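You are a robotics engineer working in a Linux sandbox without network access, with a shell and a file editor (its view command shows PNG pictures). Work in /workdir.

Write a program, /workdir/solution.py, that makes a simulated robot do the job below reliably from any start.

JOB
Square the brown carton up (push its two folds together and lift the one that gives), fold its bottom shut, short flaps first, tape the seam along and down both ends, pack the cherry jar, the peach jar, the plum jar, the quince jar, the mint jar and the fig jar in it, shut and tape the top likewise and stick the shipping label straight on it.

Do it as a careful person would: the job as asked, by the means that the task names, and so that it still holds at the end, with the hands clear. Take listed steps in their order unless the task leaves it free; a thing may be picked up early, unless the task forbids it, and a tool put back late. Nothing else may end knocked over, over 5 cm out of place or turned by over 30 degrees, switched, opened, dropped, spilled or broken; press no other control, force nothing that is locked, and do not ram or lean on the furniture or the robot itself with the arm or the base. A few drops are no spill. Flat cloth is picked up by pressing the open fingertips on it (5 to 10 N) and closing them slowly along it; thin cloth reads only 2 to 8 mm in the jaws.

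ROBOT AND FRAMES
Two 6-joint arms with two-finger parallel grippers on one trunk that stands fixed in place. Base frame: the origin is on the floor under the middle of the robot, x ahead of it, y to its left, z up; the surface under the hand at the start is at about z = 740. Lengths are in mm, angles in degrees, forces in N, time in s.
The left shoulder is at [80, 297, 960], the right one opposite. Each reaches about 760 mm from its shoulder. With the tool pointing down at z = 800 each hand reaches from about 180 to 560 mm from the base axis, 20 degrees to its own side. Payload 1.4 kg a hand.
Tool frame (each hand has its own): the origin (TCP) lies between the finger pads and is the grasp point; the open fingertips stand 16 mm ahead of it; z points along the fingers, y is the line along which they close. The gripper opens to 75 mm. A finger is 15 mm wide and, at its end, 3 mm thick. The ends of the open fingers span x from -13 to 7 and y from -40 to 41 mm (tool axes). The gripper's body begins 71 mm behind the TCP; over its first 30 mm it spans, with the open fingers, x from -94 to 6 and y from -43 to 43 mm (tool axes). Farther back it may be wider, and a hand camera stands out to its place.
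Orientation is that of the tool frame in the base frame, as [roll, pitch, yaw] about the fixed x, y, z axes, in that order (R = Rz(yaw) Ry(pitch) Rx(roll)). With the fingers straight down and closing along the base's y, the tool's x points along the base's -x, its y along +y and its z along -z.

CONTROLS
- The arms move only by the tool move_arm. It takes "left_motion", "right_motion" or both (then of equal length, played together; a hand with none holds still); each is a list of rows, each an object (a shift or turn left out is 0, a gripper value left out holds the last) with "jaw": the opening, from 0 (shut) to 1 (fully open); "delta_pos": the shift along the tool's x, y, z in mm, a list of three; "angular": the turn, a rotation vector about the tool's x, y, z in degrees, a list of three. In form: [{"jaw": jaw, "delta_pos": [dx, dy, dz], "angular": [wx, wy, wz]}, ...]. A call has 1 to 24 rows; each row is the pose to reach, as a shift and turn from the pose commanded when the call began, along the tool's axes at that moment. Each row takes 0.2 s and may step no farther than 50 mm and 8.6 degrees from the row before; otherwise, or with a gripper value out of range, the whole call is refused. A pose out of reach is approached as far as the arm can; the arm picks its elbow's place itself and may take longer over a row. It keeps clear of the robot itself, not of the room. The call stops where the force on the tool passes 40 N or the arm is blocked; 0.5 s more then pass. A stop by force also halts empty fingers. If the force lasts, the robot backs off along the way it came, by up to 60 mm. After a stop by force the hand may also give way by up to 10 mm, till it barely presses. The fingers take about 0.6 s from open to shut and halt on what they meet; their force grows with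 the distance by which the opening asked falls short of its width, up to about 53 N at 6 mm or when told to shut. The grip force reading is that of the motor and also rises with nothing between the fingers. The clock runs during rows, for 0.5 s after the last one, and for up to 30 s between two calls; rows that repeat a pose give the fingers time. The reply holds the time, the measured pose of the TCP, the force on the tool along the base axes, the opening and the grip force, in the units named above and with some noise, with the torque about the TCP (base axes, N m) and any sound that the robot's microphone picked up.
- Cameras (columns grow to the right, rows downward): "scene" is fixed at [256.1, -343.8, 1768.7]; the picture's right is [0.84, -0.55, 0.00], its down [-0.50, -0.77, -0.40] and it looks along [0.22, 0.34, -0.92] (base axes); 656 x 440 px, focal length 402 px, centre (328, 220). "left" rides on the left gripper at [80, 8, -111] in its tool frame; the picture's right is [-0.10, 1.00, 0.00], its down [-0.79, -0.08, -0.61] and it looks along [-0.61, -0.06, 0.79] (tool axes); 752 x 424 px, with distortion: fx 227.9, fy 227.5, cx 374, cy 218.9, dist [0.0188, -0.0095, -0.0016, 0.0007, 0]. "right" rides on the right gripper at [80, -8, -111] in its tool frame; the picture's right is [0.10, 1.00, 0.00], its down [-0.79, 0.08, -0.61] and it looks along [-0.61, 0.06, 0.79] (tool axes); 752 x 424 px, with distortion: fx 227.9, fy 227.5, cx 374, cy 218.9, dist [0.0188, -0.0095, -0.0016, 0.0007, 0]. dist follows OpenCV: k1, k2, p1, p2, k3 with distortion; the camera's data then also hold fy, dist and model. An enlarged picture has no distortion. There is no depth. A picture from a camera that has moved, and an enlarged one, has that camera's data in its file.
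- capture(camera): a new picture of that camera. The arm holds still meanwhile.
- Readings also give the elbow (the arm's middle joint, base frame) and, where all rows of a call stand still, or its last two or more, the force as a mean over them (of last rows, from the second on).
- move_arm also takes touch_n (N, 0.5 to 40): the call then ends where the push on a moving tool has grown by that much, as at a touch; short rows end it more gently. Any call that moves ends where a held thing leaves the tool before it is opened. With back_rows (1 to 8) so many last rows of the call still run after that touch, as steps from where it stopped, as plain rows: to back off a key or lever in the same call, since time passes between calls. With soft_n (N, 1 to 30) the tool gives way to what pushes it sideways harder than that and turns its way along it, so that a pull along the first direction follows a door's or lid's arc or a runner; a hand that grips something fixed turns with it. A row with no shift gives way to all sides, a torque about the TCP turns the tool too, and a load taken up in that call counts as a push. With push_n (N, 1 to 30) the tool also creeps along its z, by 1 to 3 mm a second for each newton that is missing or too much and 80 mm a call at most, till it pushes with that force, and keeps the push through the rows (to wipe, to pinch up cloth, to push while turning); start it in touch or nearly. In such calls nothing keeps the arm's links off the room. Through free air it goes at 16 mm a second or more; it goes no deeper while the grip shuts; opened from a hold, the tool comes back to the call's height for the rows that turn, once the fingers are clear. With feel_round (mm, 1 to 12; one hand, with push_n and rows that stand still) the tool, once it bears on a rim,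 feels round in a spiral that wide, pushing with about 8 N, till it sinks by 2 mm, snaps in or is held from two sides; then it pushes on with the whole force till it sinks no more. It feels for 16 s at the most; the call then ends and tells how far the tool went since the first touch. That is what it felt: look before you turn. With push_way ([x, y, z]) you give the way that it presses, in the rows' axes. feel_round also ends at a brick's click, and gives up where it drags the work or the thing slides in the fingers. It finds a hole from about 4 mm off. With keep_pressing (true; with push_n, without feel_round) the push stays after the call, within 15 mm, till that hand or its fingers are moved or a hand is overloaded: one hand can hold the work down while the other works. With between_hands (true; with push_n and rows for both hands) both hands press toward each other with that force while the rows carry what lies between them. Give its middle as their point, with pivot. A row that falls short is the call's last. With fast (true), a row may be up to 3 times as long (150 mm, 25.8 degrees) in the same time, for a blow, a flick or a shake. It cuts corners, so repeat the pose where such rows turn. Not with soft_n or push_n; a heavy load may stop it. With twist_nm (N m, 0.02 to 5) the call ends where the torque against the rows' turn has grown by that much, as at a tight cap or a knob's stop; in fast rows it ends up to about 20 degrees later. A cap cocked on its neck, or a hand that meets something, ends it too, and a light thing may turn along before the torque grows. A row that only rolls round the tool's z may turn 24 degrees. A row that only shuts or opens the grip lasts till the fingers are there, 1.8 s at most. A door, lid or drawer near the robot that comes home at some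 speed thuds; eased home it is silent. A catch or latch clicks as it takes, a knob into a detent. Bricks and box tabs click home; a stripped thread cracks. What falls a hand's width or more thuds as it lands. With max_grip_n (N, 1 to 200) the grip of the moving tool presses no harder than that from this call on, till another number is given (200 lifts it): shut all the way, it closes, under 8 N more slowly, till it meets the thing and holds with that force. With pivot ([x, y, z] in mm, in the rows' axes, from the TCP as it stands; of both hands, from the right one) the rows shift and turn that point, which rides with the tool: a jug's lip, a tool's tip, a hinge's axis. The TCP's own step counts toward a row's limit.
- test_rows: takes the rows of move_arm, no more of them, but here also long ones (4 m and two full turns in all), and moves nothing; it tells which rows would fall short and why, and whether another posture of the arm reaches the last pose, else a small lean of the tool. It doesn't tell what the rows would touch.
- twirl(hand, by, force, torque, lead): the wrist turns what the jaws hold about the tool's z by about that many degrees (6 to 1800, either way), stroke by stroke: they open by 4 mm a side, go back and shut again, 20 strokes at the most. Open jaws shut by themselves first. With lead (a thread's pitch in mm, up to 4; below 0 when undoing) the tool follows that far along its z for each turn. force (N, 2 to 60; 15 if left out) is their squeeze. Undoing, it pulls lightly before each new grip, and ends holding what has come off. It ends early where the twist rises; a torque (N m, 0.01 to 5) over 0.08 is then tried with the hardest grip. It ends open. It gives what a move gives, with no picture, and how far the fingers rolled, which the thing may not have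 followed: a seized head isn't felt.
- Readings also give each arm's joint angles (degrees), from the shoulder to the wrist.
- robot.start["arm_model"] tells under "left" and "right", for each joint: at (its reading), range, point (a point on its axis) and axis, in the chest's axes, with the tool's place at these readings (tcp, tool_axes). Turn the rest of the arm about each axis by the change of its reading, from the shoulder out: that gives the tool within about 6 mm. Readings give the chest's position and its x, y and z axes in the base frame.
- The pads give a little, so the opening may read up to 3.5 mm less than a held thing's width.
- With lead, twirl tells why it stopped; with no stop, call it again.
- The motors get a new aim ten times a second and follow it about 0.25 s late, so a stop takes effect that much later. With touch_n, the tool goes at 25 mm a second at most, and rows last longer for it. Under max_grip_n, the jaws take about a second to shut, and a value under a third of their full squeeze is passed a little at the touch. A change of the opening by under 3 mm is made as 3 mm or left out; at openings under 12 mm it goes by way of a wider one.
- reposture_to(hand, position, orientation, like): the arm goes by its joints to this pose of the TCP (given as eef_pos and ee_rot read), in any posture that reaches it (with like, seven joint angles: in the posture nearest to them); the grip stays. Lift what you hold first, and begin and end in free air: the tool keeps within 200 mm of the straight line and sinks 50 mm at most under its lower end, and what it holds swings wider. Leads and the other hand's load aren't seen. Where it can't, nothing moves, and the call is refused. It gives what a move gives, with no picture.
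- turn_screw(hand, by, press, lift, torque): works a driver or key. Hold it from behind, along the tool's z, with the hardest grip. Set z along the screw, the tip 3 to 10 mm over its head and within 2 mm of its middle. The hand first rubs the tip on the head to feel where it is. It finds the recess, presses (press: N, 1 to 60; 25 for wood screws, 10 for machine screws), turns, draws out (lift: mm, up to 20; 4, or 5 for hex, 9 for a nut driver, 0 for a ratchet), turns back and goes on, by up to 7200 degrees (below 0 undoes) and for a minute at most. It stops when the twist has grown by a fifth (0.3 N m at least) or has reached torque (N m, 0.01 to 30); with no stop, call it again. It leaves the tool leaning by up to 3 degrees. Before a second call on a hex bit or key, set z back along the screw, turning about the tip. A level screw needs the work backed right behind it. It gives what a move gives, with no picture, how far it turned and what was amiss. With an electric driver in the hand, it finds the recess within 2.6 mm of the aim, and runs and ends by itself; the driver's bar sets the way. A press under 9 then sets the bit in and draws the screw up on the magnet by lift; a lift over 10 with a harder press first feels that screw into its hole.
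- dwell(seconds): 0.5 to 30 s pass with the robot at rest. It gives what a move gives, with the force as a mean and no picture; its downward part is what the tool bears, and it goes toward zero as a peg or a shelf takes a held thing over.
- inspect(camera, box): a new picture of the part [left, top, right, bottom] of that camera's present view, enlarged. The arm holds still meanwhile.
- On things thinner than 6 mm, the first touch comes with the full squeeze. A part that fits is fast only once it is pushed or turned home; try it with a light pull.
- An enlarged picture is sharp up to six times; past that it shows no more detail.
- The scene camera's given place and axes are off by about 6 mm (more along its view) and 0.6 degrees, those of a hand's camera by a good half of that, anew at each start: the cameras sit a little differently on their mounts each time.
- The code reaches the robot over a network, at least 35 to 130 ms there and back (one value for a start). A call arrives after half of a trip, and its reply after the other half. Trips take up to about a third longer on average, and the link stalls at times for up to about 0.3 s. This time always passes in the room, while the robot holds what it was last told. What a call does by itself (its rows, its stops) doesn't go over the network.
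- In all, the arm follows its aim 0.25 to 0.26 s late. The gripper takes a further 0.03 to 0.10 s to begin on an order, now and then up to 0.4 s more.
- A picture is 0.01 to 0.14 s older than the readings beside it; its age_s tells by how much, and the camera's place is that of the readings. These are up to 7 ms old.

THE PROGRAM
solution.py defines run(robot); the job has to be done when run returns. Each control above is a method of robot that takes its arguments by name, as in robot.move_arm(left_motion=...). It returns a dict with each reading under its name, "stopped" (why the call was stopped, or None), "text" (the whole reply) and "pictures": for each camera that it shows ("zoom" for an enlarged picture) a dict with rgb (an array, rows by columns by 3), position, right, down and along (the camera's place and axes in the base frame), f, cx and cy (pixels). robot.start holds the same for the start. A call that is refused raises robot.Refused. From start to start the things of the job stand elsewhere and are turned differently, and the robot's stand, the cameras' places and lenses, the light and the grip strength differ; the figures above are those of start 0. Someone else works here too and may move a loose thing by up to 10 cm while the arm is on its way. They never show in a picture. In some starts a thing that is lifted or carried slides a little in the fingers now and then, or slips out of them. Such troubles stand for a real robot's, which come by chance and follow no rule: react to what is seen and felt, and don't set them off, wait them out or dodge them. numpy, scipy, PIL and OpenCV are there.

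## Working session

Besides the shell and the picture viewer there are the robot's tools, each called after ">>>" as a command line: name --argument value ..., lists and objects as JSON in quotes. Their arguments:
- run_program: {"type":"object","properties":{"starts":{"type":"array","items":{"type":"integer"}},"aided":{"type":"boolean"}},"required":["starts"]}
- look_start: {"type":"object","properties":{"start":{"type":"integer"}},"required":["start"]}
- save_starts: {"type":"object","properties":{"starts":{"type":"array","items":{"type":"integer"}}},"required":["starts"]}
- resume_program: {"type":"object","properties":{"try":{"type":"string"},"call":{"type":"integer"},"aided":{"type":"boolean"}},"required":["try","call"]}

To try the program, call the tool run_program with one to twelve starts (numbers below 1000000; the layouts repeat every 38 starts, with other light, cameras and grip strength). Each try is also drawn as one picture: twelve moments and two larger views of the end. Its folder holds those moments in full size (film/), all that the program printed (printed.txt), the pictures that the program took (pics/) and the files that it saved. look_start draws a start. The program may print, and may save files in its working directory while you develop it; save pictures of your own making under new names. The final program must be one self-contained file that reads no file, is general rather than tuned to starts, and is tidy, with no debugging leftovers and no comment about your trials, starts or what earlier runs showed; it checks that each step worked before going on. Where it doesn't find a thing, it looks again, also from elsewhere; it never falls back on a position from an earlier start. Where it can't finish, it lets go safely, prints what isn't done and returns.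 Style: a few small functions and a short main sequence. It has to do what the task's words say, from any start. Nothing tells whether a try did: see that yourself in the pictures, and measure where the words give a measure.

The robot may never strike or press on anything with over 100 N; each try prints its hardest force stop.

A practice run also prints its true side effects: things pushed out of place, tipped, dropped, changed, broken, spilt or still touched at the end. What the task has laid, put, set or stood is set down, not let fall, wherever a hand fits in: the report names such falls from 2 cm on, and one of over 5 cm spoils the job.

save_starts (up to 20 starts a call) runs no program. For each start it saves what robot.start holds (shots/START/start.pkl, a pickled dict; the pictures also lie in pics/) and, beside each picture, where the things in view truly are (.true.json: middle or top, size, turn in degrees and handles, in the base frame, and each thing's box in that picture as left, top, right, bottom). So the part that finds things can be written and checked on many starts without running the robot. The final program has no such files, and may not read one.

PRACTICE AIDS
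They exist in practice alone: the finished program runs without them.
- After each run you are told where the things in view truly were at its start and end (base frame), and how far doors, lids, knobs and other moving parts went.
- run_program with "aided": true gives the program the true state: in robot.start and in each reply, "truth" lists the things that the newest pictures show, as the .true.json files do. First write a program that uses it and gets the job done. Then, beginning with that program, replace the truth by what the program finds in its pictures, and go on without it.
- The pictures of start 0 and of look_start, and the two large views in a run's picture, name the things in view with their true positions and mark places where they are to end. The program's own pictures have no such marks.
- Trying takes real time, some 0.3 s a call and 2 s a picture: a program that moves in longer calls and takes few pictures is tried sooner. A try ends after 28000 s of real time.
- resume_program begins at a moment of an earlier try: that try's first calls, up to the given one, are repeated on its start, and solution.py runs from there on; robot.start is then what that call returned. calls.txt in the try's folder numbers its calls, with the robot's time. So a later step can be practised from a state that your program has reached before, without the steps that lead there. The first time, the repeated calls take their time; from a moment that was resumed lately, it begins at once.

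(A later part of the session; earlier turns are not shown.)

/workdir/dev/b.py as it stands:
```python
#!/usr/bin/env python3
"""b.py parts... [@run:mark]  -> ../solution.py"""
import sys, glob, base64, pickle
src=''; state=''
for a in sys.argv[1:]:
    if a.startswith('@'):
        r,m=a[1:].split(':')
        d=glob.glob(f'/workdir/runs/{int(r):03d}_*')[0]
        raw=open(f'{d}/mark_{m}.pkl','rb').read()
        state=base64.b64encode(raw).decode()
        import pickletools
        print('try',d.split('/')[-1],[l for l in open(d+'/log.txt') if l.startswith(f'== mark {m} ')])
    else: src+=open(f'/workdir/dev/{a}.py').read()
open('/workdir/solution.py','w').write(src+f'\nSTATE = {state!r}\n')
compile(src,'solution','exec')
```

View /workdir/pics/a.png

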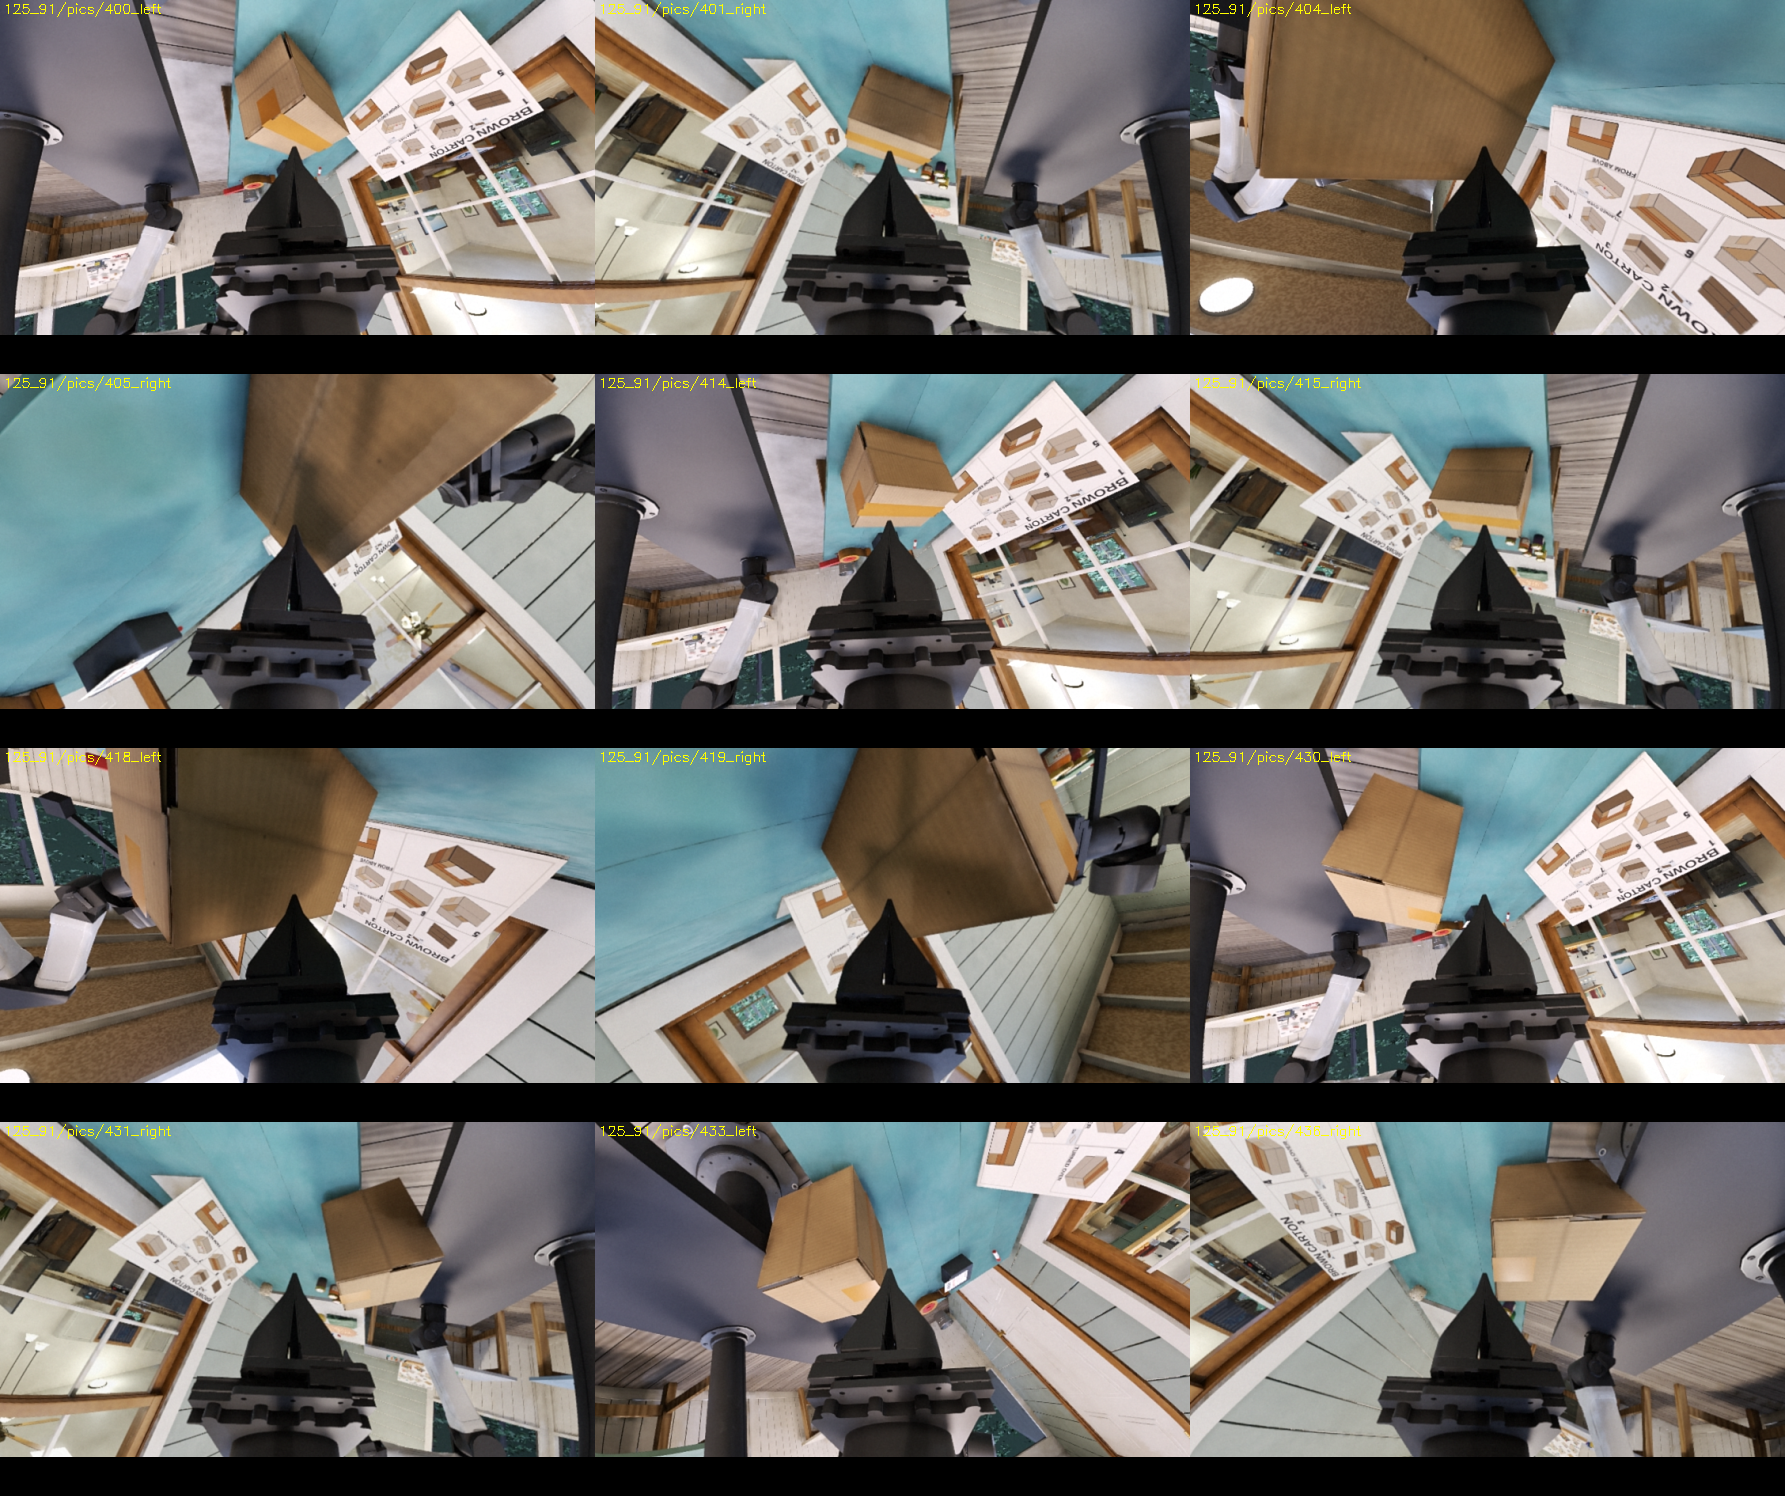

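```bash
cd /workdir/src && cat plan.py; cat room.py; cat o.py
```

```text
# ---------------------------------------------------------------- keeping clear

def hand_points(width):
    """Points on the skin of a hand with its jaws this wide open, in tool axes: 24 on the fingers, then the rest."""
    finger = np.vstack([np.linspace(FINGER[k], FINGER[k + 4], 3) for k in (1, 3, 5, 7)]) + (0, width / 2, 0)
    return np.vstack([finger, finger * (1, -1, 1), grid((-94, -60, -27, 7), (-44, 0, 44), (-68, -90)), grid((-75, -13), (-32, 32), (-125, -160, -195)), CAMERA])


def limb(side, T, width, load=np.zeros((0, 3))):
    """Hand, load, forearm and the motor that stands out from the wrist as balls: their centres and radii."""
    hand, q = at(T, np.vstack([hand_points(width), load])), joints(side, T)
    (s, c), (up, back) = sincos(-SIGN[side] * q[..., :1]), sincos(q[..., 1:4].sum(-1, keepdims=True))
    motor = at(T, [WRIST]) + 62 * np.stack([-back * c, -back * s, up], -1)
    return np.concatenate([hand, forearm(side, q), motor], -2), np.r_[np.zeros(hand.shape[-2]), 70, [42] * 5, 32]


def apart(one, other):
    """The gap between two limbs."""
    return (norm(one[0][..., None, :] - other[0][..., None, :, :], axis=-1) - one[1][:, None] - other[1]).min((-1, -2))


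def merit(ease, enough):
    """Ease counts for nothing past enough, and much where it is scant."""
    return np.minimum(ease, enough) + 8 * np.minimum(ease - 4, 0)


def frames(spots, z=TABLE):
    """The poses of these rows of x, y and yaw."""
    return moves_about(np.zeros(3), spots * (1, 1, 0) + z * Z, spots * Z)


def mirrored(side, target, azimuth, dip, spin, distance):
    """A gaze that is given for the left hand, for either hand."""
    k = SIGN[side]
    return gaze(vec(*target) * (1, k, 1), k * azimuth, dip, k * spin, distance)


REST = {side: mirrored(side, (440, 20, 790), -55, 40, 15, 520) for side in SIDES}
OTHER = {LEFT: RIGHT, RIGHT: LEFT}


class Cell(Rig):
    """The robot in its room."""

    def __init__(self, robot):
        super().__init__(robot)
        self.room = Room()

    def view(self, side):
        return View(self.arm[side], self.arm[OTHER[side]], self.call('capture', camera=side)['pictures'][side])

    def load(self, side, thing, grip):
        """Notes that the hand holds the thing, with the tool at grip in the thing's frame. What is held far from its weight may droop."""
        arm = self.arm[side]
        arm.thing, arm.grip, arm.load = thing, grip, at(inv(grip), thing.outline())
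        arm.weight, arm.centre = thing.weight, at(inv(grip), thing.centre)
        if arm.centre[0] < -60:
            arm.load = np.vstack([arm.load, arm.load @ rot(Y, 22).T])
        self.room.lifted.append(thing)

    def release(self, side, place, opening):
        """Lets go of what the hand holds, which now stands at this x, y and yaw."""
        arm = self.arm[side]
        arm.thing.state = vec(*place)
        self.room.lifted.remove(arm.thing)
        arm.unload()
        self.grip(side, opening)

    def ease(self, side, poses, but=(), width=0):
        """About how many degrees or double millimetres the arm has to spare at each pose, before its limits, the table, a thing or a pose that it failed to reach."""
        (centres, radii), marks = limb(side, poses, width), [0 * Z, WRIST, LENS]
        barred = [norm(at(poses, marks) - at(T, marks), axis=-1).max(-1) / 3 - 12 for T in self.arm[side].barred]
        return np.min([margin(side, poses), self.room.clearance(centres, but, radii) / 2, (centres[..., 24:, 2].min(-1) - TABLE + 6) / 2, *barred], 0)

    def easiest(self, side, options, but=(), width=0, costs=0, enough=15):
        """The index and ease of the best of these options, each of which is some poses that are all needed."""
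        eases = self.ease(side, np.array(options), but, width).min(1)
        best = (merit(eases, enough) - costs).argmax()
        return best, eases[best]

    def freedom(self, side, poses, width):
        """How far the arm and its load keep from the table, the things and the other arm at each pose."""
        other = self.arm[OTHER[side]]
        centres, radii = own = limb(side, poses, width, self.arm[side].load)
        gaps = self.room.clearance(centres, (), radii), centres[..., 2].min(-1) - TABLE, apart(own, limb(other.side, other.goal, other.jaw, other.load)) - 25
        return np.min(gaps, 0)

    def travel(self, side, T, jaw=None):
        """Takes the hand to T through free air."""
        A, width = self.goal(side), max(self.arm[side].jaw, jaw or 0)
        if norm(gap(A, T)) < 0.1 and jaw in (None, self.arm[side].jaw):
            return
        if margin(side, T) < -6:
            raise Trouble(f'the {side} hand cannot reach its work')
        exits, entries = [[[]] + [[B] for B in (raised(E, 40), raised(E, 90), raised(E, 160), E @ pose((0, 0, -70)), pose((0, 110 * SIGN[side], 30)) @ E,
                                                sweep(side, E, REST[side], 2)[0]) if margin(side, B) > 3] for E in (A, T)]

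        def rated(stops):
            path = np.array([P for a, b in zip([A] + stops, stops + [T]) for P in sweep(side, a, b)])
            room = np.minimum(self.freedom(side, path, width), 6 * margin(side, path) + 10)
            return (np.maximum(28 - room, 0) ** 2).sum() / 20 + len(path), room, path

        ways = [rated([])]
        if ways[0][1].min() < 28:
            ways += [rated(first + middle + last) for first in exits for last in entries for middle in ([], [REST[side]])]
        _, room, path = min(ways, key=lambda way: way[0])
        if room.min() < min(0, room[0], room[-1]) - 3:
            raise Trouble(f'the {side} hand has no free way')
        self.go(side, *path, jaw=jaw, push=(0, 0, 0), step=45)
        if norm(self.arm[side].force()) > 14:
            self.settle(side)
            self.go(side, T)

    def rest(self, *sides):
        for side in sides or SIDES:
            self.travel(side, REST[side], jaw=None if self.arm[side].thing else 0)

    def look(self, side, target, distance=330, skew=0, slope=70):
        """A view of the target, as near to this skew from the arm's own direction and to this slope as the arm can."""
        azimuth = bearing(target - SHOULDER[side]) + skew
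        ways = grid((-30, 0, 30), (70, 60, 50, 40), (-40, 0, 40), (0, 80))
        options = [[gaze(target, azimuth + aside, dip, spin, distance + more)] for aside, dip, spin, more in ways]
        self.travel(side, options[self.easiest(side, options, costs=np.abs(ways - (0, slope, 0, 0)) @ (0.02, 0.2, 0.02, 0.05))[0]][0])
        return self.view(side)

    def look_round(self, side, spot, distance):
        """Views of a spot on the table from three sides."""
        return [self.look(side, vec(*spot[:2], TABLE + 30), distance, skew, 50) for skew in (-50, 0, 50)]

    def best_place(self, spots, z, needs, body, but, feet, costs=0, width=0, enough=18):
        """Of these places for a thing, the one at which the hands' needs (side, pose in the thing's frame) and its body fit best, and how well."""
        places, pairs, needs = frames(spots, z), [T for side, T in needs if side == BOTH], [need for need in needs if need[0] != BOTH]
        scores = np.min([margin(side, places @ T) for side, T in needs] + [self.room.vacant(at(places, feet)).min(1) / 2], 0)
        costs = costs + 0 * scores
        rank = merit(scores, enough) - costs
        best = (-np.inf, None, None)
        for part in np.array_split(np.argsort(-rank), len(rank) // 200 + 1):
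            if rank[part[0]] <= best[0]:
                break
            F = places[part]
            eases = np.min([scores[part], self.room.clearance(at(F, body), but) / 2, *[self.ease(side, F @ T, but, width) for side, T in needs],
                            *[(apart(limb(LEFT, F @ A, 0), limb(RIGHT, F @ B, 0)) - 35) / 2 for A, B in pairs]], 0)
            merits = merit(eases, enough) - costs[part]
            best = max(best, (merits.max(), spots[part[merits.argmax()]], eases[merits.argmax()]), key=lambda entry: entry[0])
        return best[1:]


# ---------------------------------------------------------------- the room

def likeliest(views, thing, shifts, offsets):
    """The state among these shifts that lays the thing's rim best on the views, and how well it does."""
    borne, shown = contrast(views, thing, moves_about(vec(*thing.state[:2], 0), shifts * (1, 1, 0), shifts * Z), offsets)
    score = borne / (shown + shown.max() / 8 + 1)
    return thing.state + shifts[score.argmax()], score.max()


def pinpoint(views, thing):
    """Fits the thing, whose state is nearly right, to the views that show it well. Returns the best support."""
    n, best = len(thing.state), 0.0
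    doubt = np.diag(np.r_[thing.spread(), np.zeros(48)] ** 2)
    for view in views:
        x, after, support = refine(view, thing, doubt)
        if support > 0.5:
            thing.state, doubt = thing.state + x[:n], after
        best = max(best, support)
    return best


def spotted(views, thing, bounds, steps, offsets):
    """The thing where the views show it within these bounds, or None."""
    thing.state, score = likeliest(views, thing, spread(bounds, steps), offsets)
    return thing if score > 0.28 and pinpoint(views, thing) > 0.7 else None


def spotted_gun(views):
    hub, _ = likeliest(views, Hub((450, 0, 0)), spread((320, 700, 0), (8, 8, 1)), (6, 10))
    return spotted(views, Gun(hub), (8, 8, 180), (4, 4, 2), (5, 9))


def refind(views, thing, wide=False):
    """Fits a known thing anew, where it was, moved off by a hand's width or, if wide, more. Returns its support, or 0 if it is not seen."""
    before, fits = thing.state, []
    for radius, swing, step in ((12, 6, 4), (120, thing.swing, 8), (240, 90, 13))[:2 + wide]:
        thing.state = before + np.r_[search(views, thing, radius, swing, step), np.zeros(len(before) - 3)]
        fits.append((pinpoint(views, thing), thing.state))
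        if fits[-1][0] > 0.8:
            break
    support, thing.state = max(fits + [(0.6, before)], key=lambda fit: fit[0])
    return support * (support > 0.6)


def lid_scores(views, spots, T=placed(0, 0, 0)):
    """How much the views show the pale lid and golden rim of a jar with pose T, moved to each spot."""
    ring, tops = disc(0, 0, 0, 1) @ T[:3, :3].T, np.pad(spots, ((0, 0), (0, 1))) + at(T, LID * Z)
    borne = shown = 0
    for view in views:
        ray = view.camera()[:3, 3] - tops
        (inner, seen), (rim, also) = [view.sample(view.rgb, tops[:, None] + r * ring) for r in (11, 21)]
        signs = np.clip([(inner[..., 2] - rim[..., 2]) / (inner[..., 2] + rim[..., 2] + 20) / 0.18,
                         (rim[..., 0] - rim[..., 2]) / (rim.sum(-1) + 20) / 0.1 + 0.9,
                         (inner.min(-1) / (inner.max(-1) + 20) - 0.4) / 0.12], -1, 1).min(0)
        weight = (500 * np.maximum(ray @ T[:3, 2], 0) / norm(ray, axis=1) ** 2) ** 2 * (seen & also).all(1)
        borne, shown = borne + weight * (signs.mean(1) - 0.7 * signs.std(1)), shown + weight
    return borne / (shown + 0.5)


def body_scores(views, spots, yaws):
    """How much the views show the outline of a jar that lies at each of these yaws and spots."""
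    centres = np.column_stack([spots, np.full(len(spots), TABLE + 25)])
    s, c = np.array(sincos(np.r_[0, 0, 0, 180, 180, 180, 30:151:30, 210:331:30]))[..., None]
    along, (borne, shown) = np.r_[[-0.6, 0, 0.6] * 2, [1] * 5, [-1] * 5], np.zeros((2, len(yaws), len(spots)))
    for view in views:
        ray, image = (view.camera()[:3, 3] - centres)[:, None], tint(view, 'jar')
        for k, axis in enumerate(rot(Z, yaw) @ X for yaw in yaws):
            aside = unit(np.cross(ray, axis))
            rim = c * aside + s * np.sign(ray @ axis)[..., None] * np.cross(aside, axis)
            (inner, seen), (outer, also) = [view.sample(image, centres[:, None] + r * rim + h * np.outer(along, axis)) for r, h in ((20, 26), (29, 35))]
            borne[k] += (seen * also * (inner - outer)).sum(1) / 2
            shown[k] += (seen * also).sum(1)
    return borne / (shown + 4)


def lid_end(views, state):
    """How much the views bear out that a jar which lies here has its lid toward this yaw."""
    T, band = placed(*state) @ Jar.FALLEN, disc(0, 0, 55, 23, 24)[8:17]
    gold = np.mean([np.prod(view.sample(tint(view, 'gold'), at(T, band)), 0) for view in views])
    return gold + lid_scores(views, spread((6, 6), (2, 2)), T).max()


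class Room:
    """The table and what is known to stand on it."""
    SPOTS = grid(np.arange(150, 850, 5), np.arange(-700, 700, 5))

    def __init__(self):
        self.carton = self.gun = self.gun_home = self.gun_park = self.label = self.board = self.rim = None
        self.jars, self.packed, self.lifted, self.kept = [], [], [], []

    def things(self):
        return [thing for thing in (self.carton, self.gun, self.label, self.board, *self.jars) if thing and thing not in self.lifted]

    def clearance(self, points, but=(), radii=0):
        """How far each set of points, or balls, keeps from all things but these."""
        return np.min([(distance(points, *part) - radii).min(-1) for thing in self.things() if thing not in but for part in thing.solids()], 0)

    def inland(self, points):
        """How far each point lies inside the table's edge."""
        along = unit(np.roll(self.rim, -1, 0) - self.rim)
        d = points[..., None, :2] - self.rim
        return (along[:, 0] * d[..., 1] - along[:, 1] * d[..., 0]).min(-1)

    def vacant(self, points):
        """How far each point lies inside the table's edge and off what is kept free."""
        return np.min([self.inland(points), *[distance(points, *part) - 40 for part in self.kept]], 0)

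    def find_table(self, views):
        """Its top shows in most views of a spot, or in some of them where things stand in the way."""
        samples = [view.sample(tint(view, 'teal'), np.column_stack([self.SPOTS, np.full(len(self.SPOTS), TABLE)])) for view in views]
        share = sum((shade > 0) & seen for shade, seen in samples) / np.maximum(sum(seen for _, seen in samples), 1)
        plain, shaded = [cv2.morphologyEx(np.uint8(share > least).reshape(140, -1), cv2.MORPH_OPEN, np.ones((k, k))) for least, k in ((0.75, 5), (0.3, 9))]
        top = plain | cv2.erode(shaded, np.ones((5, 5)))
        self.rim = cv2.approxPolyDP(cv2.convexHull(self.SPOTS[top.ravel() > 0].astype('f4')), 5, True)[:, 0].astype(float)

    def find_fixtures(self, views):
        """Looks for those of the gun, the label and the sheet that are not yet found."""
        self.board = self.board or spotted(views, Board((680, 0, 0)), (220, 300, 40), (14, 20, 5), (12, 25))
        self.label = self.label or spotted(views, Label((550, 0, 0)), (290, 640, 60), (13, 13, 15), (7, 14))
        self.gun = self.gun or spotted_gun(views)

    def free(self, spots, but):
        """Those of the spots at which a jar has room."""
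        return spots[(self.inland(spots) > 10) & (self.clearance(np.column_stack([spots, np.full(len(spots), TABLE + 10)])[:, None], but) > 15)]

    def likeliest_lid(self, views, spots, but=()):
        """The free one of these spots over which the views best show a lid, and how well they do. It may seem lower, or stand on the flat carton."""
        spots, best = self.free(spots, [*but, *[self.carton] * int(self.carton.state[3] > 170)]), (None, -1)
        for rise in (0, -5, 5, -10, 10):
            if len(spots) and best[1] < 0.5:
                T = placed(0, 0, 0, TABLE + rise)
                near = spots[lid_scores(views, spots, T).argmax()] + spread((5, 5), (1, 1))
                scores = lid_scores(views, near, T) - abs(rise) / 100
                best = max(best, (near[scores >= scores.max() - 0.1].mean(0), scores.max()), key=lambda fit: fit[1])
        return best

    def find_jars(self, views, count):
        while len(self.jars) < count:
            spot, score = self.likeliest_lid(views, self.SPOTS)
            if score < 0.22:
                break
            self.jars.append(Jar((*spot, 0)))

    def find_fallen(self, views, jar, radius, swing):
        """Finds a jar on its side within these bounds; returns whether the views show it."""
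        state = jar.state
        for reach, step, turns in ((radius, 5, np.arange(-swing, swing, 10)), (5, 1, np.arange(-10, 11, 2))):
            spots, yaws = np.vstack([state[:2], self.free(state[:2] + spread((reach, reach), (step, step)), [jar])]), state[2] + turns
            scores = body_scores(views, spots, yaws) - norm(spots - jar.state[:2], axis=1) / 1000
            yaw, spot = np.nonzero(scores >= scores.max() - 0.05 * (step == 1))
            state = vec(*spots[spot].mean(0), yaws[yaw].mean())
        if scores.max() > 0.3:
            jar.state, jar.lying = state, True
        return scores.max() > 0.3

    def renew(self, views, thing, hidden_stays=False):
        """Finds a known thing anew; returns whether the views show it. With hidden_stays, a jar whose place is hidden is not sought elsewhere."""
        if thing not in self.jars:
            return refind(views, thing)
        if thing.lying:
            return self.find_fallen(views, thing, 20, 15)
        for radius, least in ((12, 0.25), (140, 0.4)):
            spot, score = self.likeliest_lid(views, thing.state[:2] + spread((radius, radius), (3, 3)), [thing])
            if score > least:
                thing.state = vec(*spot, thing.state[2])
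                return True
            if score > -0.05 and radius == 12 and hidden_stays:
                break
        return False
"""offline: from o import *; cell = state('060_start0', 3)"""
import pickle, io, glob, json, time, types
_P='geo arms sight things room plan survey fetch shift square fold tape pack main'.split()
exec(compile(''.join(open(f'/workdir/src/{p}.py').read() for p in _P),'sol','exec'))
np.set_printoptions(precision=1, suppress=True, linewidth=220)
class _U(pickle.Unpickler):
    def persistent_load(self, n): return globals()[n]
def state(run,k):
    st,scene,n=_U(open(f'/workdir/runs/{run}/mark{k}.pkl','rb')).load(); c=Cell.__new__(Cell); c.__dict__.update(st); [(a.__dict__.setdefault('missed', None), a.__dict__.setdefault('barred', [])) for a in c.arm.values()]; return c
def views_of(run,k=1):
    c=state(run,k); out=[]
    first={s:json.load(open(f'/workdir/runs/{run}/pics/000_{s}.json')) for s in SIDES}; c0=state(run,0)
    for f in sorted(glob.glob(f'/workdir/runs/{run}/pics/*.json'))[3:]:
        side=f[f.rindex('_')+1:-5]
        if side not in SIDES: continue
        p=json.load(open(f)); p['rgb']=cv2.imread(f[:-4]+'png')[:,:,::-1]; p={a:np.array(b) if isinstance(b,list) else b for a,b in p.items()}
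        cam=lambda p: pose(p['position'],frame(vec(*p['along']),vec(*p['right'])))
        a=c.arm[side]; a.reading=a.told=cam(p)@inv(inv(c0.arm[side].reading)@cam(first[side])); a.angles=joints(side,a.reading); a.width=0
        o=c.arm[OTHER[side]]; o.reading=o.told=REST[o.side]; o.angles=joints(o.side,o.reading)
        v=View(a,o,p); v.name=f[f.rindex('/')+1:-5]; out.append(v)
    return c,out
def mont(ims,cols,sc=1):
    ims=[cv2.resize(i,None,fx=sc,fy=sc,interpolation=cv2.INTER_AREA) for i in ims]
    while len(ims)%cols: ims.append(ims[0]*0)
    cv2.imwrite('/workdir/pics/a.png',np.vstack([np.hstack(ims[i:i+cols]) for i in range(0,len(ims),cols)]))
def bgr(v): return np.clip(v.rgb[:,:,::-1]*np.where(v.clear,1,.6)[...,None],0,255).astype(np.uint8)
def ortho(v,c,z,r=45,k=1.2):
    n=int(2*r*k); g=grid(np.linspace(r,-r,n),np.linspace(r,-r,n))+c[:2]; u,d=v.project(np.column_stack([g,np.full(len(g),z)]))
    return cv2.remap(bgr(v),u.reshape(n,n,2).astype('f4'),None,cv2.INTER_LINEAR)
def mkview(c,run,name):
    side=name.split('_')[1]; base=f'/workdir/runs/{run}/pics/{name}'
    p=json.load(open(base+'.json')); p['rgb']=cv2.imread(base+'.png')[:,:,::-1]; p={a:np.array(b) if isinstance(b,list) else b for a,b in p.items()}
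    cam=lambda p: pose(p['position'],frame(vec(*p['along']),vec(*p['right'])))
    root=run if glob.glob(f'/workdir/runs/{run}/mark0.pkl') else max(r[14:-10] for r in glob.glob('/workdir/runs/*_'+run.split('_')[1]+'/mark0.pkl') if r[14:17]<=run[:3])
    first=json.load(open(f'/workdir/runs/{root}/pics/000_{side}.json')); c0=state(root,0)
    a=c.arm[side]; a.reading=a.told=cam(p)@inv(inv(c0.arm[side].reading)@cam(first)); a.angles=joints(side,a.reading); a.width=0
    o=c.arm[OTHER[side]]; o.reading=o.told=REST[o.side]; o.angles=joints(o.side,o.reading)
    return View(a,o,p)
def drawn(v,things,crop=None):
    im=bgr(v)
    for t in things:
        o=Outline(v,t,t.state,7); u,z=v.project(o.points)
        for j in np.flatnonzero(o.shown&(z>20)): cv2.circle(im,tuple(np.clip(u[j],-9,2000).round().astype(int).tolist()),0,(0,255,0) if o.rim[j] else (255,255,0),-1)
    if crop:
        u=np.clip(v.project(vec(*things[0].state[:2],850))[0].astype(int),crop,(752-crop,424-crop)); im=im[u[1]-crop:u[1]+crop,u[0]-crop:u[0]+crop]
    return im
```

```bash
cd /workdir/src && cat survey.py; cat main.py; cat dev.py; cat b.py
```

```text
# ---------------------------------------------------------------- looking round

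CALIBRATION_GAZES = [((430, 20, 750), *way) for way in ((-50, 45, 90, 380), (-20, 45, -30, 380), (-20, 45, -90, 320), (-70, 75, -110, 320),
                                                        (-90, 40, -30, 320), (-60, 25, -60, 380), (-80, 30, 30, 380))]
SIDE_GAZES = [((230, 300, 770), -90, 60, 0, 300), ((560, 200, 770), -12, 52, 0, 400), ((520, 420, 770), 12, 52, 0, 400), ((260, 420, 770), 90, 60, 0, 340)]
MORE_GAZES = [((620, 60, 770), -25, 45, 0, 420), ((640, 400, 770), 10, 45, 0, 400), ((400, 540, 770), 45, 52, 0, 380), ((300, 150, 770), -80, 58, 0, 340)]


def calibrate(cell, view, doubt):
    """Learns the arms' faults from a view of the flat carton. Returns the doubt that is left of both."""
    carton, before, unknown = cell.room.carton, cell.room.carton.state, doubt[0, 0] > 900

    def fit(shift, doubt):
        carton.state = before + np.r_[shift, np.zeros(9)]
        x, after, support = refine(view, carton, doubt, aim_error(view, carton), (14, 10, 6, 4, 3, 2, 2))
        return support * (x @ np.linalg.pinv(doubt, 1e-9) @ x < 60), carton.state + x[:12], x[12:], after

    fits = [fit((0, 0, yaw), doubt) for yaw in ((0, 180) if unknown else (0,))]
    if max(entry[0] for entry in fits) < 0.7:
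        carton.state = before
        shift = search([view], carton, 130, 45, 10)
        moved = [fit(shift + (0, 0, yaw), doubt + np.diag(np.r_[50, 50, 10, np.zeros(57)] ** 2)) for yaw in ((0, 180) if unknown else (0,))]
        fits += [entry for entry in moved if entry[0] > 0.8]
    _, carton.state, change, after = max(fits + [(0.75 if unknown else 0.55, before, np.zeros(48), doubt)], key=lambda entry: entry[0])
    for side, part in zip(SIDES, change.reshape(2, 24)):
        cell.arm[side].learn(cell.arm[side].fault + part)
    return after


def tour(cell, side, gazes):
    for way in gazes:
        cell.go(side, *sweep(side, cell.goal(side), mirrored(side, *way)), step=45)
        yield cell.view(side)
    cell.go(side, *sweep(side, cell.goal(side), REST[side]), step=45)


def survey(cell):
    """Calibrates both arms on the flat carton and finds the things."""
    room = cell.room
    cell.move({side: sweep(side, cell.goal(side), REST[side]) for side in SIDES}, jaw=dict.fromkeys(SIDES, 0), step=45)
    views = [cell.view(side) for side in SIDES]
    room.carton = Carton((420, 30, 0, 178, *[0] * 8))
    room.carton.state[:3] += search(views, room.carton, 200, 90, 14)
    doubt = np.diag(np.r_[50, 50, 10, np.zeros(9), FAULT_SPREAD, FAULT_SPREAD] ** 2)
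    for view in views:
        doubt = calibrate(cell, view, doubt)
    close = []
    for side in SIDES:
        for k, view in enumerate(tour(cell, side, CALIBRATION_GAZES + SIDE_GAZES)):
            if k < len(CALIBRATION_GAZES):
                doubt = calibrate(cell, view, doubt)
            (close if k < len(CALIBRATION_GAZES) else views).append(view)
    if doubt[0, 0] > 100:
        raise Trouble('the flat carton was not found')
    room.carton.state[2] = wrapped(room.carton.state[2])
    for more in ([], MORE_GAZES):
        views += [view for side in SIDES if more for view in tour(cell, side, more)]
        room.find_table(views + close)
        room.find_fixtures(views)
        room.find_jars(views + close, 6)
        if room.gun and room.label and len(room.jars) == 6:
            room.gun_home = Gun(room.gun.state)
            return
    raise Trouble('not all things were found')


def likelier(views, carton, flaps, bend):
    """How much better the views bear out the carton with these flaps at this bend than with them as they are thought to be."""
    def score():
        found = [edges(view, Outline(view, carton, carton.state, 7), 2)[:2] for view in views]
        return sum(hits.sum() - 0.62 * seen.sum() for seen, hits in found)

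    before, thought = score(), carton.state.copy()
    carton.state[4:8][list(flaps)] = bend
    after, carton.state = score(), thought
    return after - before


def find_form(views, carton, wide):
    """Finds the carton in the likeliest of the forms that its last handling may have left it in. Returns whether it did."""
    fits = [(0.1, carton.axes, carton.state)]
    for carton.axes, state in [(carton.axes, carton.state), *carton.else_forms]:
        carton.state = state
        fits.append((refind(views, carton, wide), carton.axes, np.r_[carton.state[:4], state[4:]]))
        if fits[-1][0] > 0.85:
            break
    support, carton.axes, carton.state = max(fits, key=lambda fit: fit[0])
    return support > 0.1


def see_carton(cell):
    """Takes the hands to rest and finds the carton anew from there, else from nearer. Returns the views."""
    carton = cell.room.carton
    cell.rest()
    views = [cell.view(side) for side in SIDES]
    for side in (*SIDES, None):
        if find_form(views, carton, side != LEFT):
            carton.else_forms = []
            return views
        if side:
            views.append(cell.look(side, carton.pose()[:3, 3], 400))
            cell.rest(side)
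    raise Trouble('the carton was not found')


def confirm(cell):
    """Makes sure, just before the hands close in, that the carton has not been moved."""
    carton, before = cell.room.carton, cell.room.carton.state
    seen = refind([cell.view(side) for side in SIDES], carton)
    change = carton.state - before
    if seen and (norm(change[:2]) > 12 or abs(change[2]) > 5):
        raise Trouble('the carton was moved')
    carton.state = before


# ---------------------------------------------------------------- the job

STEPS = [survey, clear_jars, park_gun, square_up, fold_bottom_shorts, fold_bottom_longs, tape_seam, turn_over,
         pack_jars, fold_top_shorts, fold_top_longs, tape_seam, stick_label, return_gun]


def back_off(cell, side):
    """Lets a hand's push go, and takes the hand out of the work; it draws back farther from card that it pinches."""
    arm = cell.arm[side]
    for _ in range(3):
        pinching = 1 < arm.width < 8
        ways = [raised(arm.true() @ pose((0, 0, -back)), up) for back, up in (((55, 0), (45, 25), (35, 60)) if pinching else ((10, 60), (40, 30), (50, 0), (0, 0)))]
        with suppress(Trouble):
            cell.go(side, arm.true(), push=0 * Z, jaw=None if arm.thing or arm.width < 1 else arm.width + 20, hold=2)
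            cell.go(side, max(ways, key=lambda T: min(margin(side, T), 2)), step=15)
        if not pinching or cell.grip(side, 0) < 1:
            return


def let_go(cell):
    """Gets both hands clear and empty, and finds what they have missed or lost."""
    for side, arm in cell.arm.items():
        if arm.thing and abs(arm.width - arm.thing.width) > 8:
            arm.missed, T = arm.thing, arm.true() @ inv(arm.grip)
            cell.release(side, (*T[:2, 3], bearing(T[:3, 0])), 40)
        back_off(cell, side)
    for side in (RIGHT, LEFT):
        with suppress(Trouble):
            if not cell.arm[side].thing and not cell.arm[side].missed:
                cell.rest(side)
    for side, arm in cell.arm.items():
        if arm.missed:
            (seek_jar if isinstance(arm.missed, Jar) else seek_gun)(cell, side, arm.missed)
        elif isinstance(arm.thing, Jar):
            follow_jars(cell, side)
            store_jar(cell, side)
        elif arm.thing:
            put(cell, side, arm.thing.state)
        arm.missed = None
        arm.unload()


def attempt(cell, step, tries=10):
    """Does a step; after a trouble it clears up and tries again. Returns whether the step was done."""
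    for arm in cell.arm.values():
        arm.barred.clear()
    for k in range(tries):
        try:
            if k:
                let_go(cell)
            if k and cell.room.gun_home:
                see_carton(cell)
            step(cell)
            return True
        except (Trouble, cell.robot.Refused) as trouble:
            print(f'{step.__name__}: {trouble}')
    return False


def run(robot):
    cell = Cell(robot)
    for k, step in enumerate(STEPS):
        if not attempt(cell, step):
            attempt(cell, let_go, 3)
            if cell.room.gun_park is not None:
                attempt(cell, return_gun, 2)
            print('not done:', ', '.join(left.__name__ for left in STEPS[k:]))
            return

# ======== dev wrapper
import pickle, base64, sys, traceback, types, zlib, io, time as _time
np.set_printoptions(precision=1, suppress=True, linewidth=220)
RIPS = 0; TRIES = 4; D = types.SimpleNamespace(n=0, now={}, scene=None, shots=0, cell=None)
def log(*a):
    t = ' '.join(str(x) for x in a)
    for _ in range(3): t = t.replace('. ', ' ').replace('.]', ']').replace('  ', ' ').replace('[ ', '[')
    with open('log.txt', 'a') as f: f.write(t + '\n')
def truth(): return {t['name'].replace('brown carton ', ''): t for t in D.now.get('truth', [])}
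_call = Rig.call
def _c(self, name, **a):
    D.n += 1
    r = _call(self, name, **a)
    D.now.update({k: v for k, v in r.items() if k != 'pictures'})
    if 'heard' in r.get('text', ''):
        h = r['text'][r['text'].index('heard'):].split('\n')[0]
        if RIPS or 'rip' not in h or 'snap' in h: log(f'   [{D.n}] {h[:90]}')
    if r.get('stopped') or 'out of reach' in r.get('text', ''): log(f'   [{D.n}] STOP', (r['stopped'] or '')[:85], [l[:200] for l in r['text'].split('\n') if 'reach' in l]); open('stops.txt', 'a').write(f'[{D.n}] ' + r['text'] + '\n' + str({s: (A.lag().round(1), A.angles) for s, A in self.arm.items()}) + '\n')
    return r
Rig.call = _c
def show(tag='', sides=SIDES):
    out = f'   [{D.n}] {tag}'
    for s in sides:
        A = D.cell.arm[s]; T = A.true(); d = gap(A.goal, T); d[:3] = -A.behind()
        out += f' | {s[0]} {at(T, A.spot).round()} off {d[:3].round()} P{A.force().round()} w{A.width}'
    log(out)
def snap(name, P=None, r=230, cam='scene'):
    if P is None: p = D.cell.call('capture', camera=cam)['pictures'][cam]
    else:
        sc = D.scene; d = np.asarray(P, float) - sc['position']; z = d @ sc['along']
        u, v, h = sc['cx'] + sc['f'] * (d @ sc['right']) / z, sc['cy'] + sc['f'] * (d @ sc['down']) / z, r * sc['f'] / z
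        p = D.cell.call('inspect', camera='scene', box=[int(x) for x in (max(0, u - 1.49 * h), max(0, v - h), min(655, u + 1.49 * h), min(439, v + h))])['pictures']['zoom']
    cv2.imwrite(f'{name}.jpg', p['rgb'][:, :, ::-1])
NOM = {'left wall': (111.5,0,0), 'right wall': (-111.5,0,0), 'front wall': (0,-76.5,0), 'back wall': (0,76.5,0)}
for _w in list(NOM):
    for _e, _s in (('top', 1), ('bottom', -1)): NOM[_w.split()[0] + f' {_e} flap'] = NOM[_w][:2] + (_s * (42 if _w[0] in 'lr' else 46),)
def box(name):
    c = D.cell.room.carton; snap(name, vec(*c.state[:2], 830)); t = truth(); out = ''
    if 'brown carton' in t: t['front wall'] = t['brown carton']
    ks = [k for k in NOM if k in t]
    if len(ks) > 3 and c.state[3] < 172:
        a = np.array([NOM[k] for k in ks], float); b = np.array([t[k]['pivot' if 'flap' in k else 'centre'] for k in ks])
        Rm = Rotation.align_vectors(b - b.mean(0), a - a.mean(0))[0].as_matrix(); p = b.mean(0) - Rm @ a.mean(0)
        out = f'true {p.round()} az {wrapped(bearing(Rm[:, 1]) - 90 + 45, 180) - 45:.0f} up {Rm[2, 2]:.2f}'
    log(f'   [{D.n}] {name}', 'est', c.state[:8].round(), 'sup', getattr(D, 'sup', [])[-3:], out, ' '.join(sorted(''.join(w[0] for w in k.split()) + ':%.0f' % v['now'] for k, v in t.items() if 'now' in v)))
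_view = Cell.view
def _v(self, side):
    v = _view(self, side); D.views = (getattr(D, 'views', []) + [v])[-4:]; return v
Cell.view = _v
def dump_views(name):
    for k, v in enumerate(getattr(D, 'views', [])):
        im = np.clip(v.rgb[:, :, ::-1] * np.where(v.clear, 1, .6)[..., None], 0, 255).astype(np.uint8)
        for t in D.cell.room.things():
            o = Outline(v, t, t.state, 7)
            if o.shown.any():
                u, z = v.project(o.points)
                for j in np.flatnonzero(o.shown & (z > 20)): cv2.circle(im, tuple(np.clip(u[j], -9, 2000).round().astype(int).tolist()), 1, (0, 255, 0) if o.rim[j] else (255, 255, 0), -1)
        cv2.imwrite(f'{name}{k}.jpg', im)
class _P(pickle.Pickler):
    def persistent_id(self, o):
        return o.__name__ if isinstance(o, type) and o.__name__ in globals() and globals()[o.__name__] is o and o.__module__ == Cell.__module__ else None
class _U(pickle.Unpickler):
    def persistent_load(self, n): return globals()[n]
def mark(k):
    f = io.BytesIO(); _P(f).dump(({a: b for a, b in D.cell.__dict__.items() if a != 'robot'}, D.scene, D.n)); open(f'mark{k}.pkl', 'wb').write(f.getvalue())
_best = Cell.best_place
def _b(self, spots, *a, **k):
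    r = _best(self, spots, *a, **k); D.plans = getattr(D, 'plans', []) + [(len(spots) == 1, r)]; return r
Cell.best_place = _b
def _wrap(name, before=None, after=None):
    f = globals()[name]
    def g(*a, **k):
        if before: before(*a, **k)
        r = f(*a, **k)
        if after: after(r, *a, **k)
        return r
    g.__name__ = name; globals()[name] = g
_wrap('plan_shift', after=lambda r, *a, **k: r[0] and log('   shift', r[0].__name__, ''.join(s[0] for s in r[1]), D.cell.room.carton.state[:3].round(), 'to', r[2].round(), 'ease %.0f' % r[3]))
_wrap('bring', after=lambda r, *a, **k: log('   at', D.cell.room.carton.state[:3].round(), 'ease %.0f' % [p for p in D.plans if p[0]][-1][1][1]))
_wrap('put', before=lambda cell, side, place: log('   put', cell.arm[side].thing.name, side[0], cell.arm[side].thing.state.round(), '->', np.round(place), 'w', cell.arm[side].width))
_wrap('likelier', after=lambda r, views, carton, flaps, bend: log('   likelier', flaps, bend, round(r)))
_wrap('check_gun', after=lambda r, cell: _gun(cell))
def _gun(cell):
    a = cell.arm[RIGHT]; t = truth().get('red tape gun'); d = t and 'handles' in t and (a.true() @ inv(a.grip))[:3, :3].T @ (vec(*t['centre']) - t['handles'][0])
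    log('   gun in hand', D.fit[0].round(1), round(D.fit[1], 2), 'rest pitch', t and 'handles' in t and np.round(-np.degrees(np.arctan2(d[2], d[0])), 1), t and 'handles' in t and at(inv(a.true() @ inv(a.grip)), t['handles'][0]).round())
_refine = refine
def refine(view, thing, *a, **k):
    r = _refine(view, thing, *a, **k)
    if isinstance(thing, HeldGun): D.fit = thing.state + r[0][:4], r[2]
    return r
def _keep(v):
    return dict({k: getattr(v, k) for k in ('tool', 'faults', 'mount', 'lens')}, side=v.arm.side, fault=v.arm.fault, clear=zlib.compress(np.packbits(v.clear)), at=v.at)
_vi = View.__init__
def _vinit(self, arm, other, picture): _vi(self, arm, other, picture); self.at = picture['position']
View.__init__ = _vinit
_refind = refind
def refind(views, thing, wide=False):
    before = thing.state.copy(); r = _refind(views, thing, wide); D.sup = getattr(D, 'sup', []) + [round(float(r), 2)]
    with open('refind.pkl', 'ab') as f: pickle.dump(dict(n=D.n, by=traceback.extract_stack()[-2].name, name=thing.name, axes=getattr(thing, 'axes', None), before=before, after=thing.state.copy(), found=r, truth=truth(), views=[_keep(v) for v in views]), f)
    return r
def _trouble(cell):
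    e = sys.exc_info(); D.k = getattr(D, 'k', 0) + 1
    log('TROUBLE', D.k, str(e[1])[:50], ' < '.join(f'{f.name}:{f.lineno}' for f in traceback.extract_tb(e[2])[:0:-1] if f.name not in ('g', '_m', 'move', 'go', 'grip', 'press'))); show(); box(f'tr{D.k}'); dump_views(f'v{D.k}_')
    any(w in str(e[1]) for w in ('jar', 'gun', 'held', 'label')) and log('   truth', {k.split()[0 if 'jar' in k else -1]: np.round(v['centre']).tolist() for k, v in truth().items() if ('jar' in k or 'gun' in k or 'label' in k) and 'centre' in v})
def print(*a): _trouble(D.cell) if sys.exc_info()[0] else log(*a)
def run(robot):
    cell = D.cell = Cell(robot); first = 0
    if STATE and robot.start['time_s'] > 1:
        sts = [(k, *_U(io.BytesIO(zlib.decompress(base64.b64decode(b)))).load()) for k, b in STATE.values()]
        first, st, D.scene, D.n = min(sts, key=lambda e: sum(norm(gap(e[1]['arm'][s].reading, cell.arm[s].reading)) for s in SIDES)); cell.__dict__.update(st); cell.room.kept = cell.room.kept or []; [(a.__dict__.setdefault('missed', None), a.__dict__.setdefault('barred', [])) for a in cell.arm.values()]; cell.room.carton.__dict__.setdefault('else_forms', [])
    else: D.scene = {k: v for k, v in robot.start['pictures']['scene'].items() if k != 'rgb'}
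    for k, step in list(enumerate(STEPS))[first:LAST + 1]:
        mark(k); t0 = _time.process_time(); log(f'== {k} {step.__name__} call {D.n} t {D.now.get("time_s", 0):.0f}')
        try:
            step = globals()[step.__name__]
            assert attempt(cell, step, TRIES)
        except (Exception, SystemExit) as e:
            log('FAILED', repr(e), ' < '.join(f'{f.name}:{f.lineno}' for f in traceback.extract_tb(sys.exc_info()[2])[:0:-1])); show(); box('fail'); mark(99); return
        if k > 2: box(f's{k}')
        if k == 0: r = cell.room; log('   c', r.carton.state[:3].round(), 'b', r.board and r.board.state.round(), 'g', r.gun.state.round(), 'l', r.label.state.round(), 'edge', round(400 - r.inland(vec(400, 0, 0))), [j.state[:2].round().tolist() for j in r.jars])
    mark(LAST + 1); log(f'== {LAST + 1} end call {D.n} t {D.now.get("time_s", 0):.0f} mem {__import__("resource").getrusage(0).ru_maxrss} cpu {_time.process_time():.0f}')
#!/usr/bin/env python3
"""b.py final | b.py LAST [RUN_startN:step] [extra.py ...]"""
import sys,base64,zlib,re
P='geo arms sight things room plan survey fetch shift square fold tape pack main'.split()
src=''.join(open(f'/workdir/src/{p}.py').read() for p in P)
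if sys.argv[1]!='final':
    st={}; extra=''
    for a in sys.argv[2:]:
        if ':' in a:
            run,k=a.split(':'); st[a]=(int(k),base64.b64encode(zlib.compress(open(f'/workdir/runs/{run}/mark{k}.pkl','rb').read())).decode())
            print(run,re.findall(rf'== {k} \w+ call \d+',open(f'/workdir/runs/{run}/log.txt').read()))
        else: extra+=open('/workdir/src/'+a).read()
    src+=open('/workdir/src/dev.py').read()+f'\nLAST={int(sys.argv[1])}\nSTATE={st!r}\n'+extra
open('/workdir/solution.py','w').write(src); compile(src,'solution.py','exec'); print(src.count('\n'),'lines')
```

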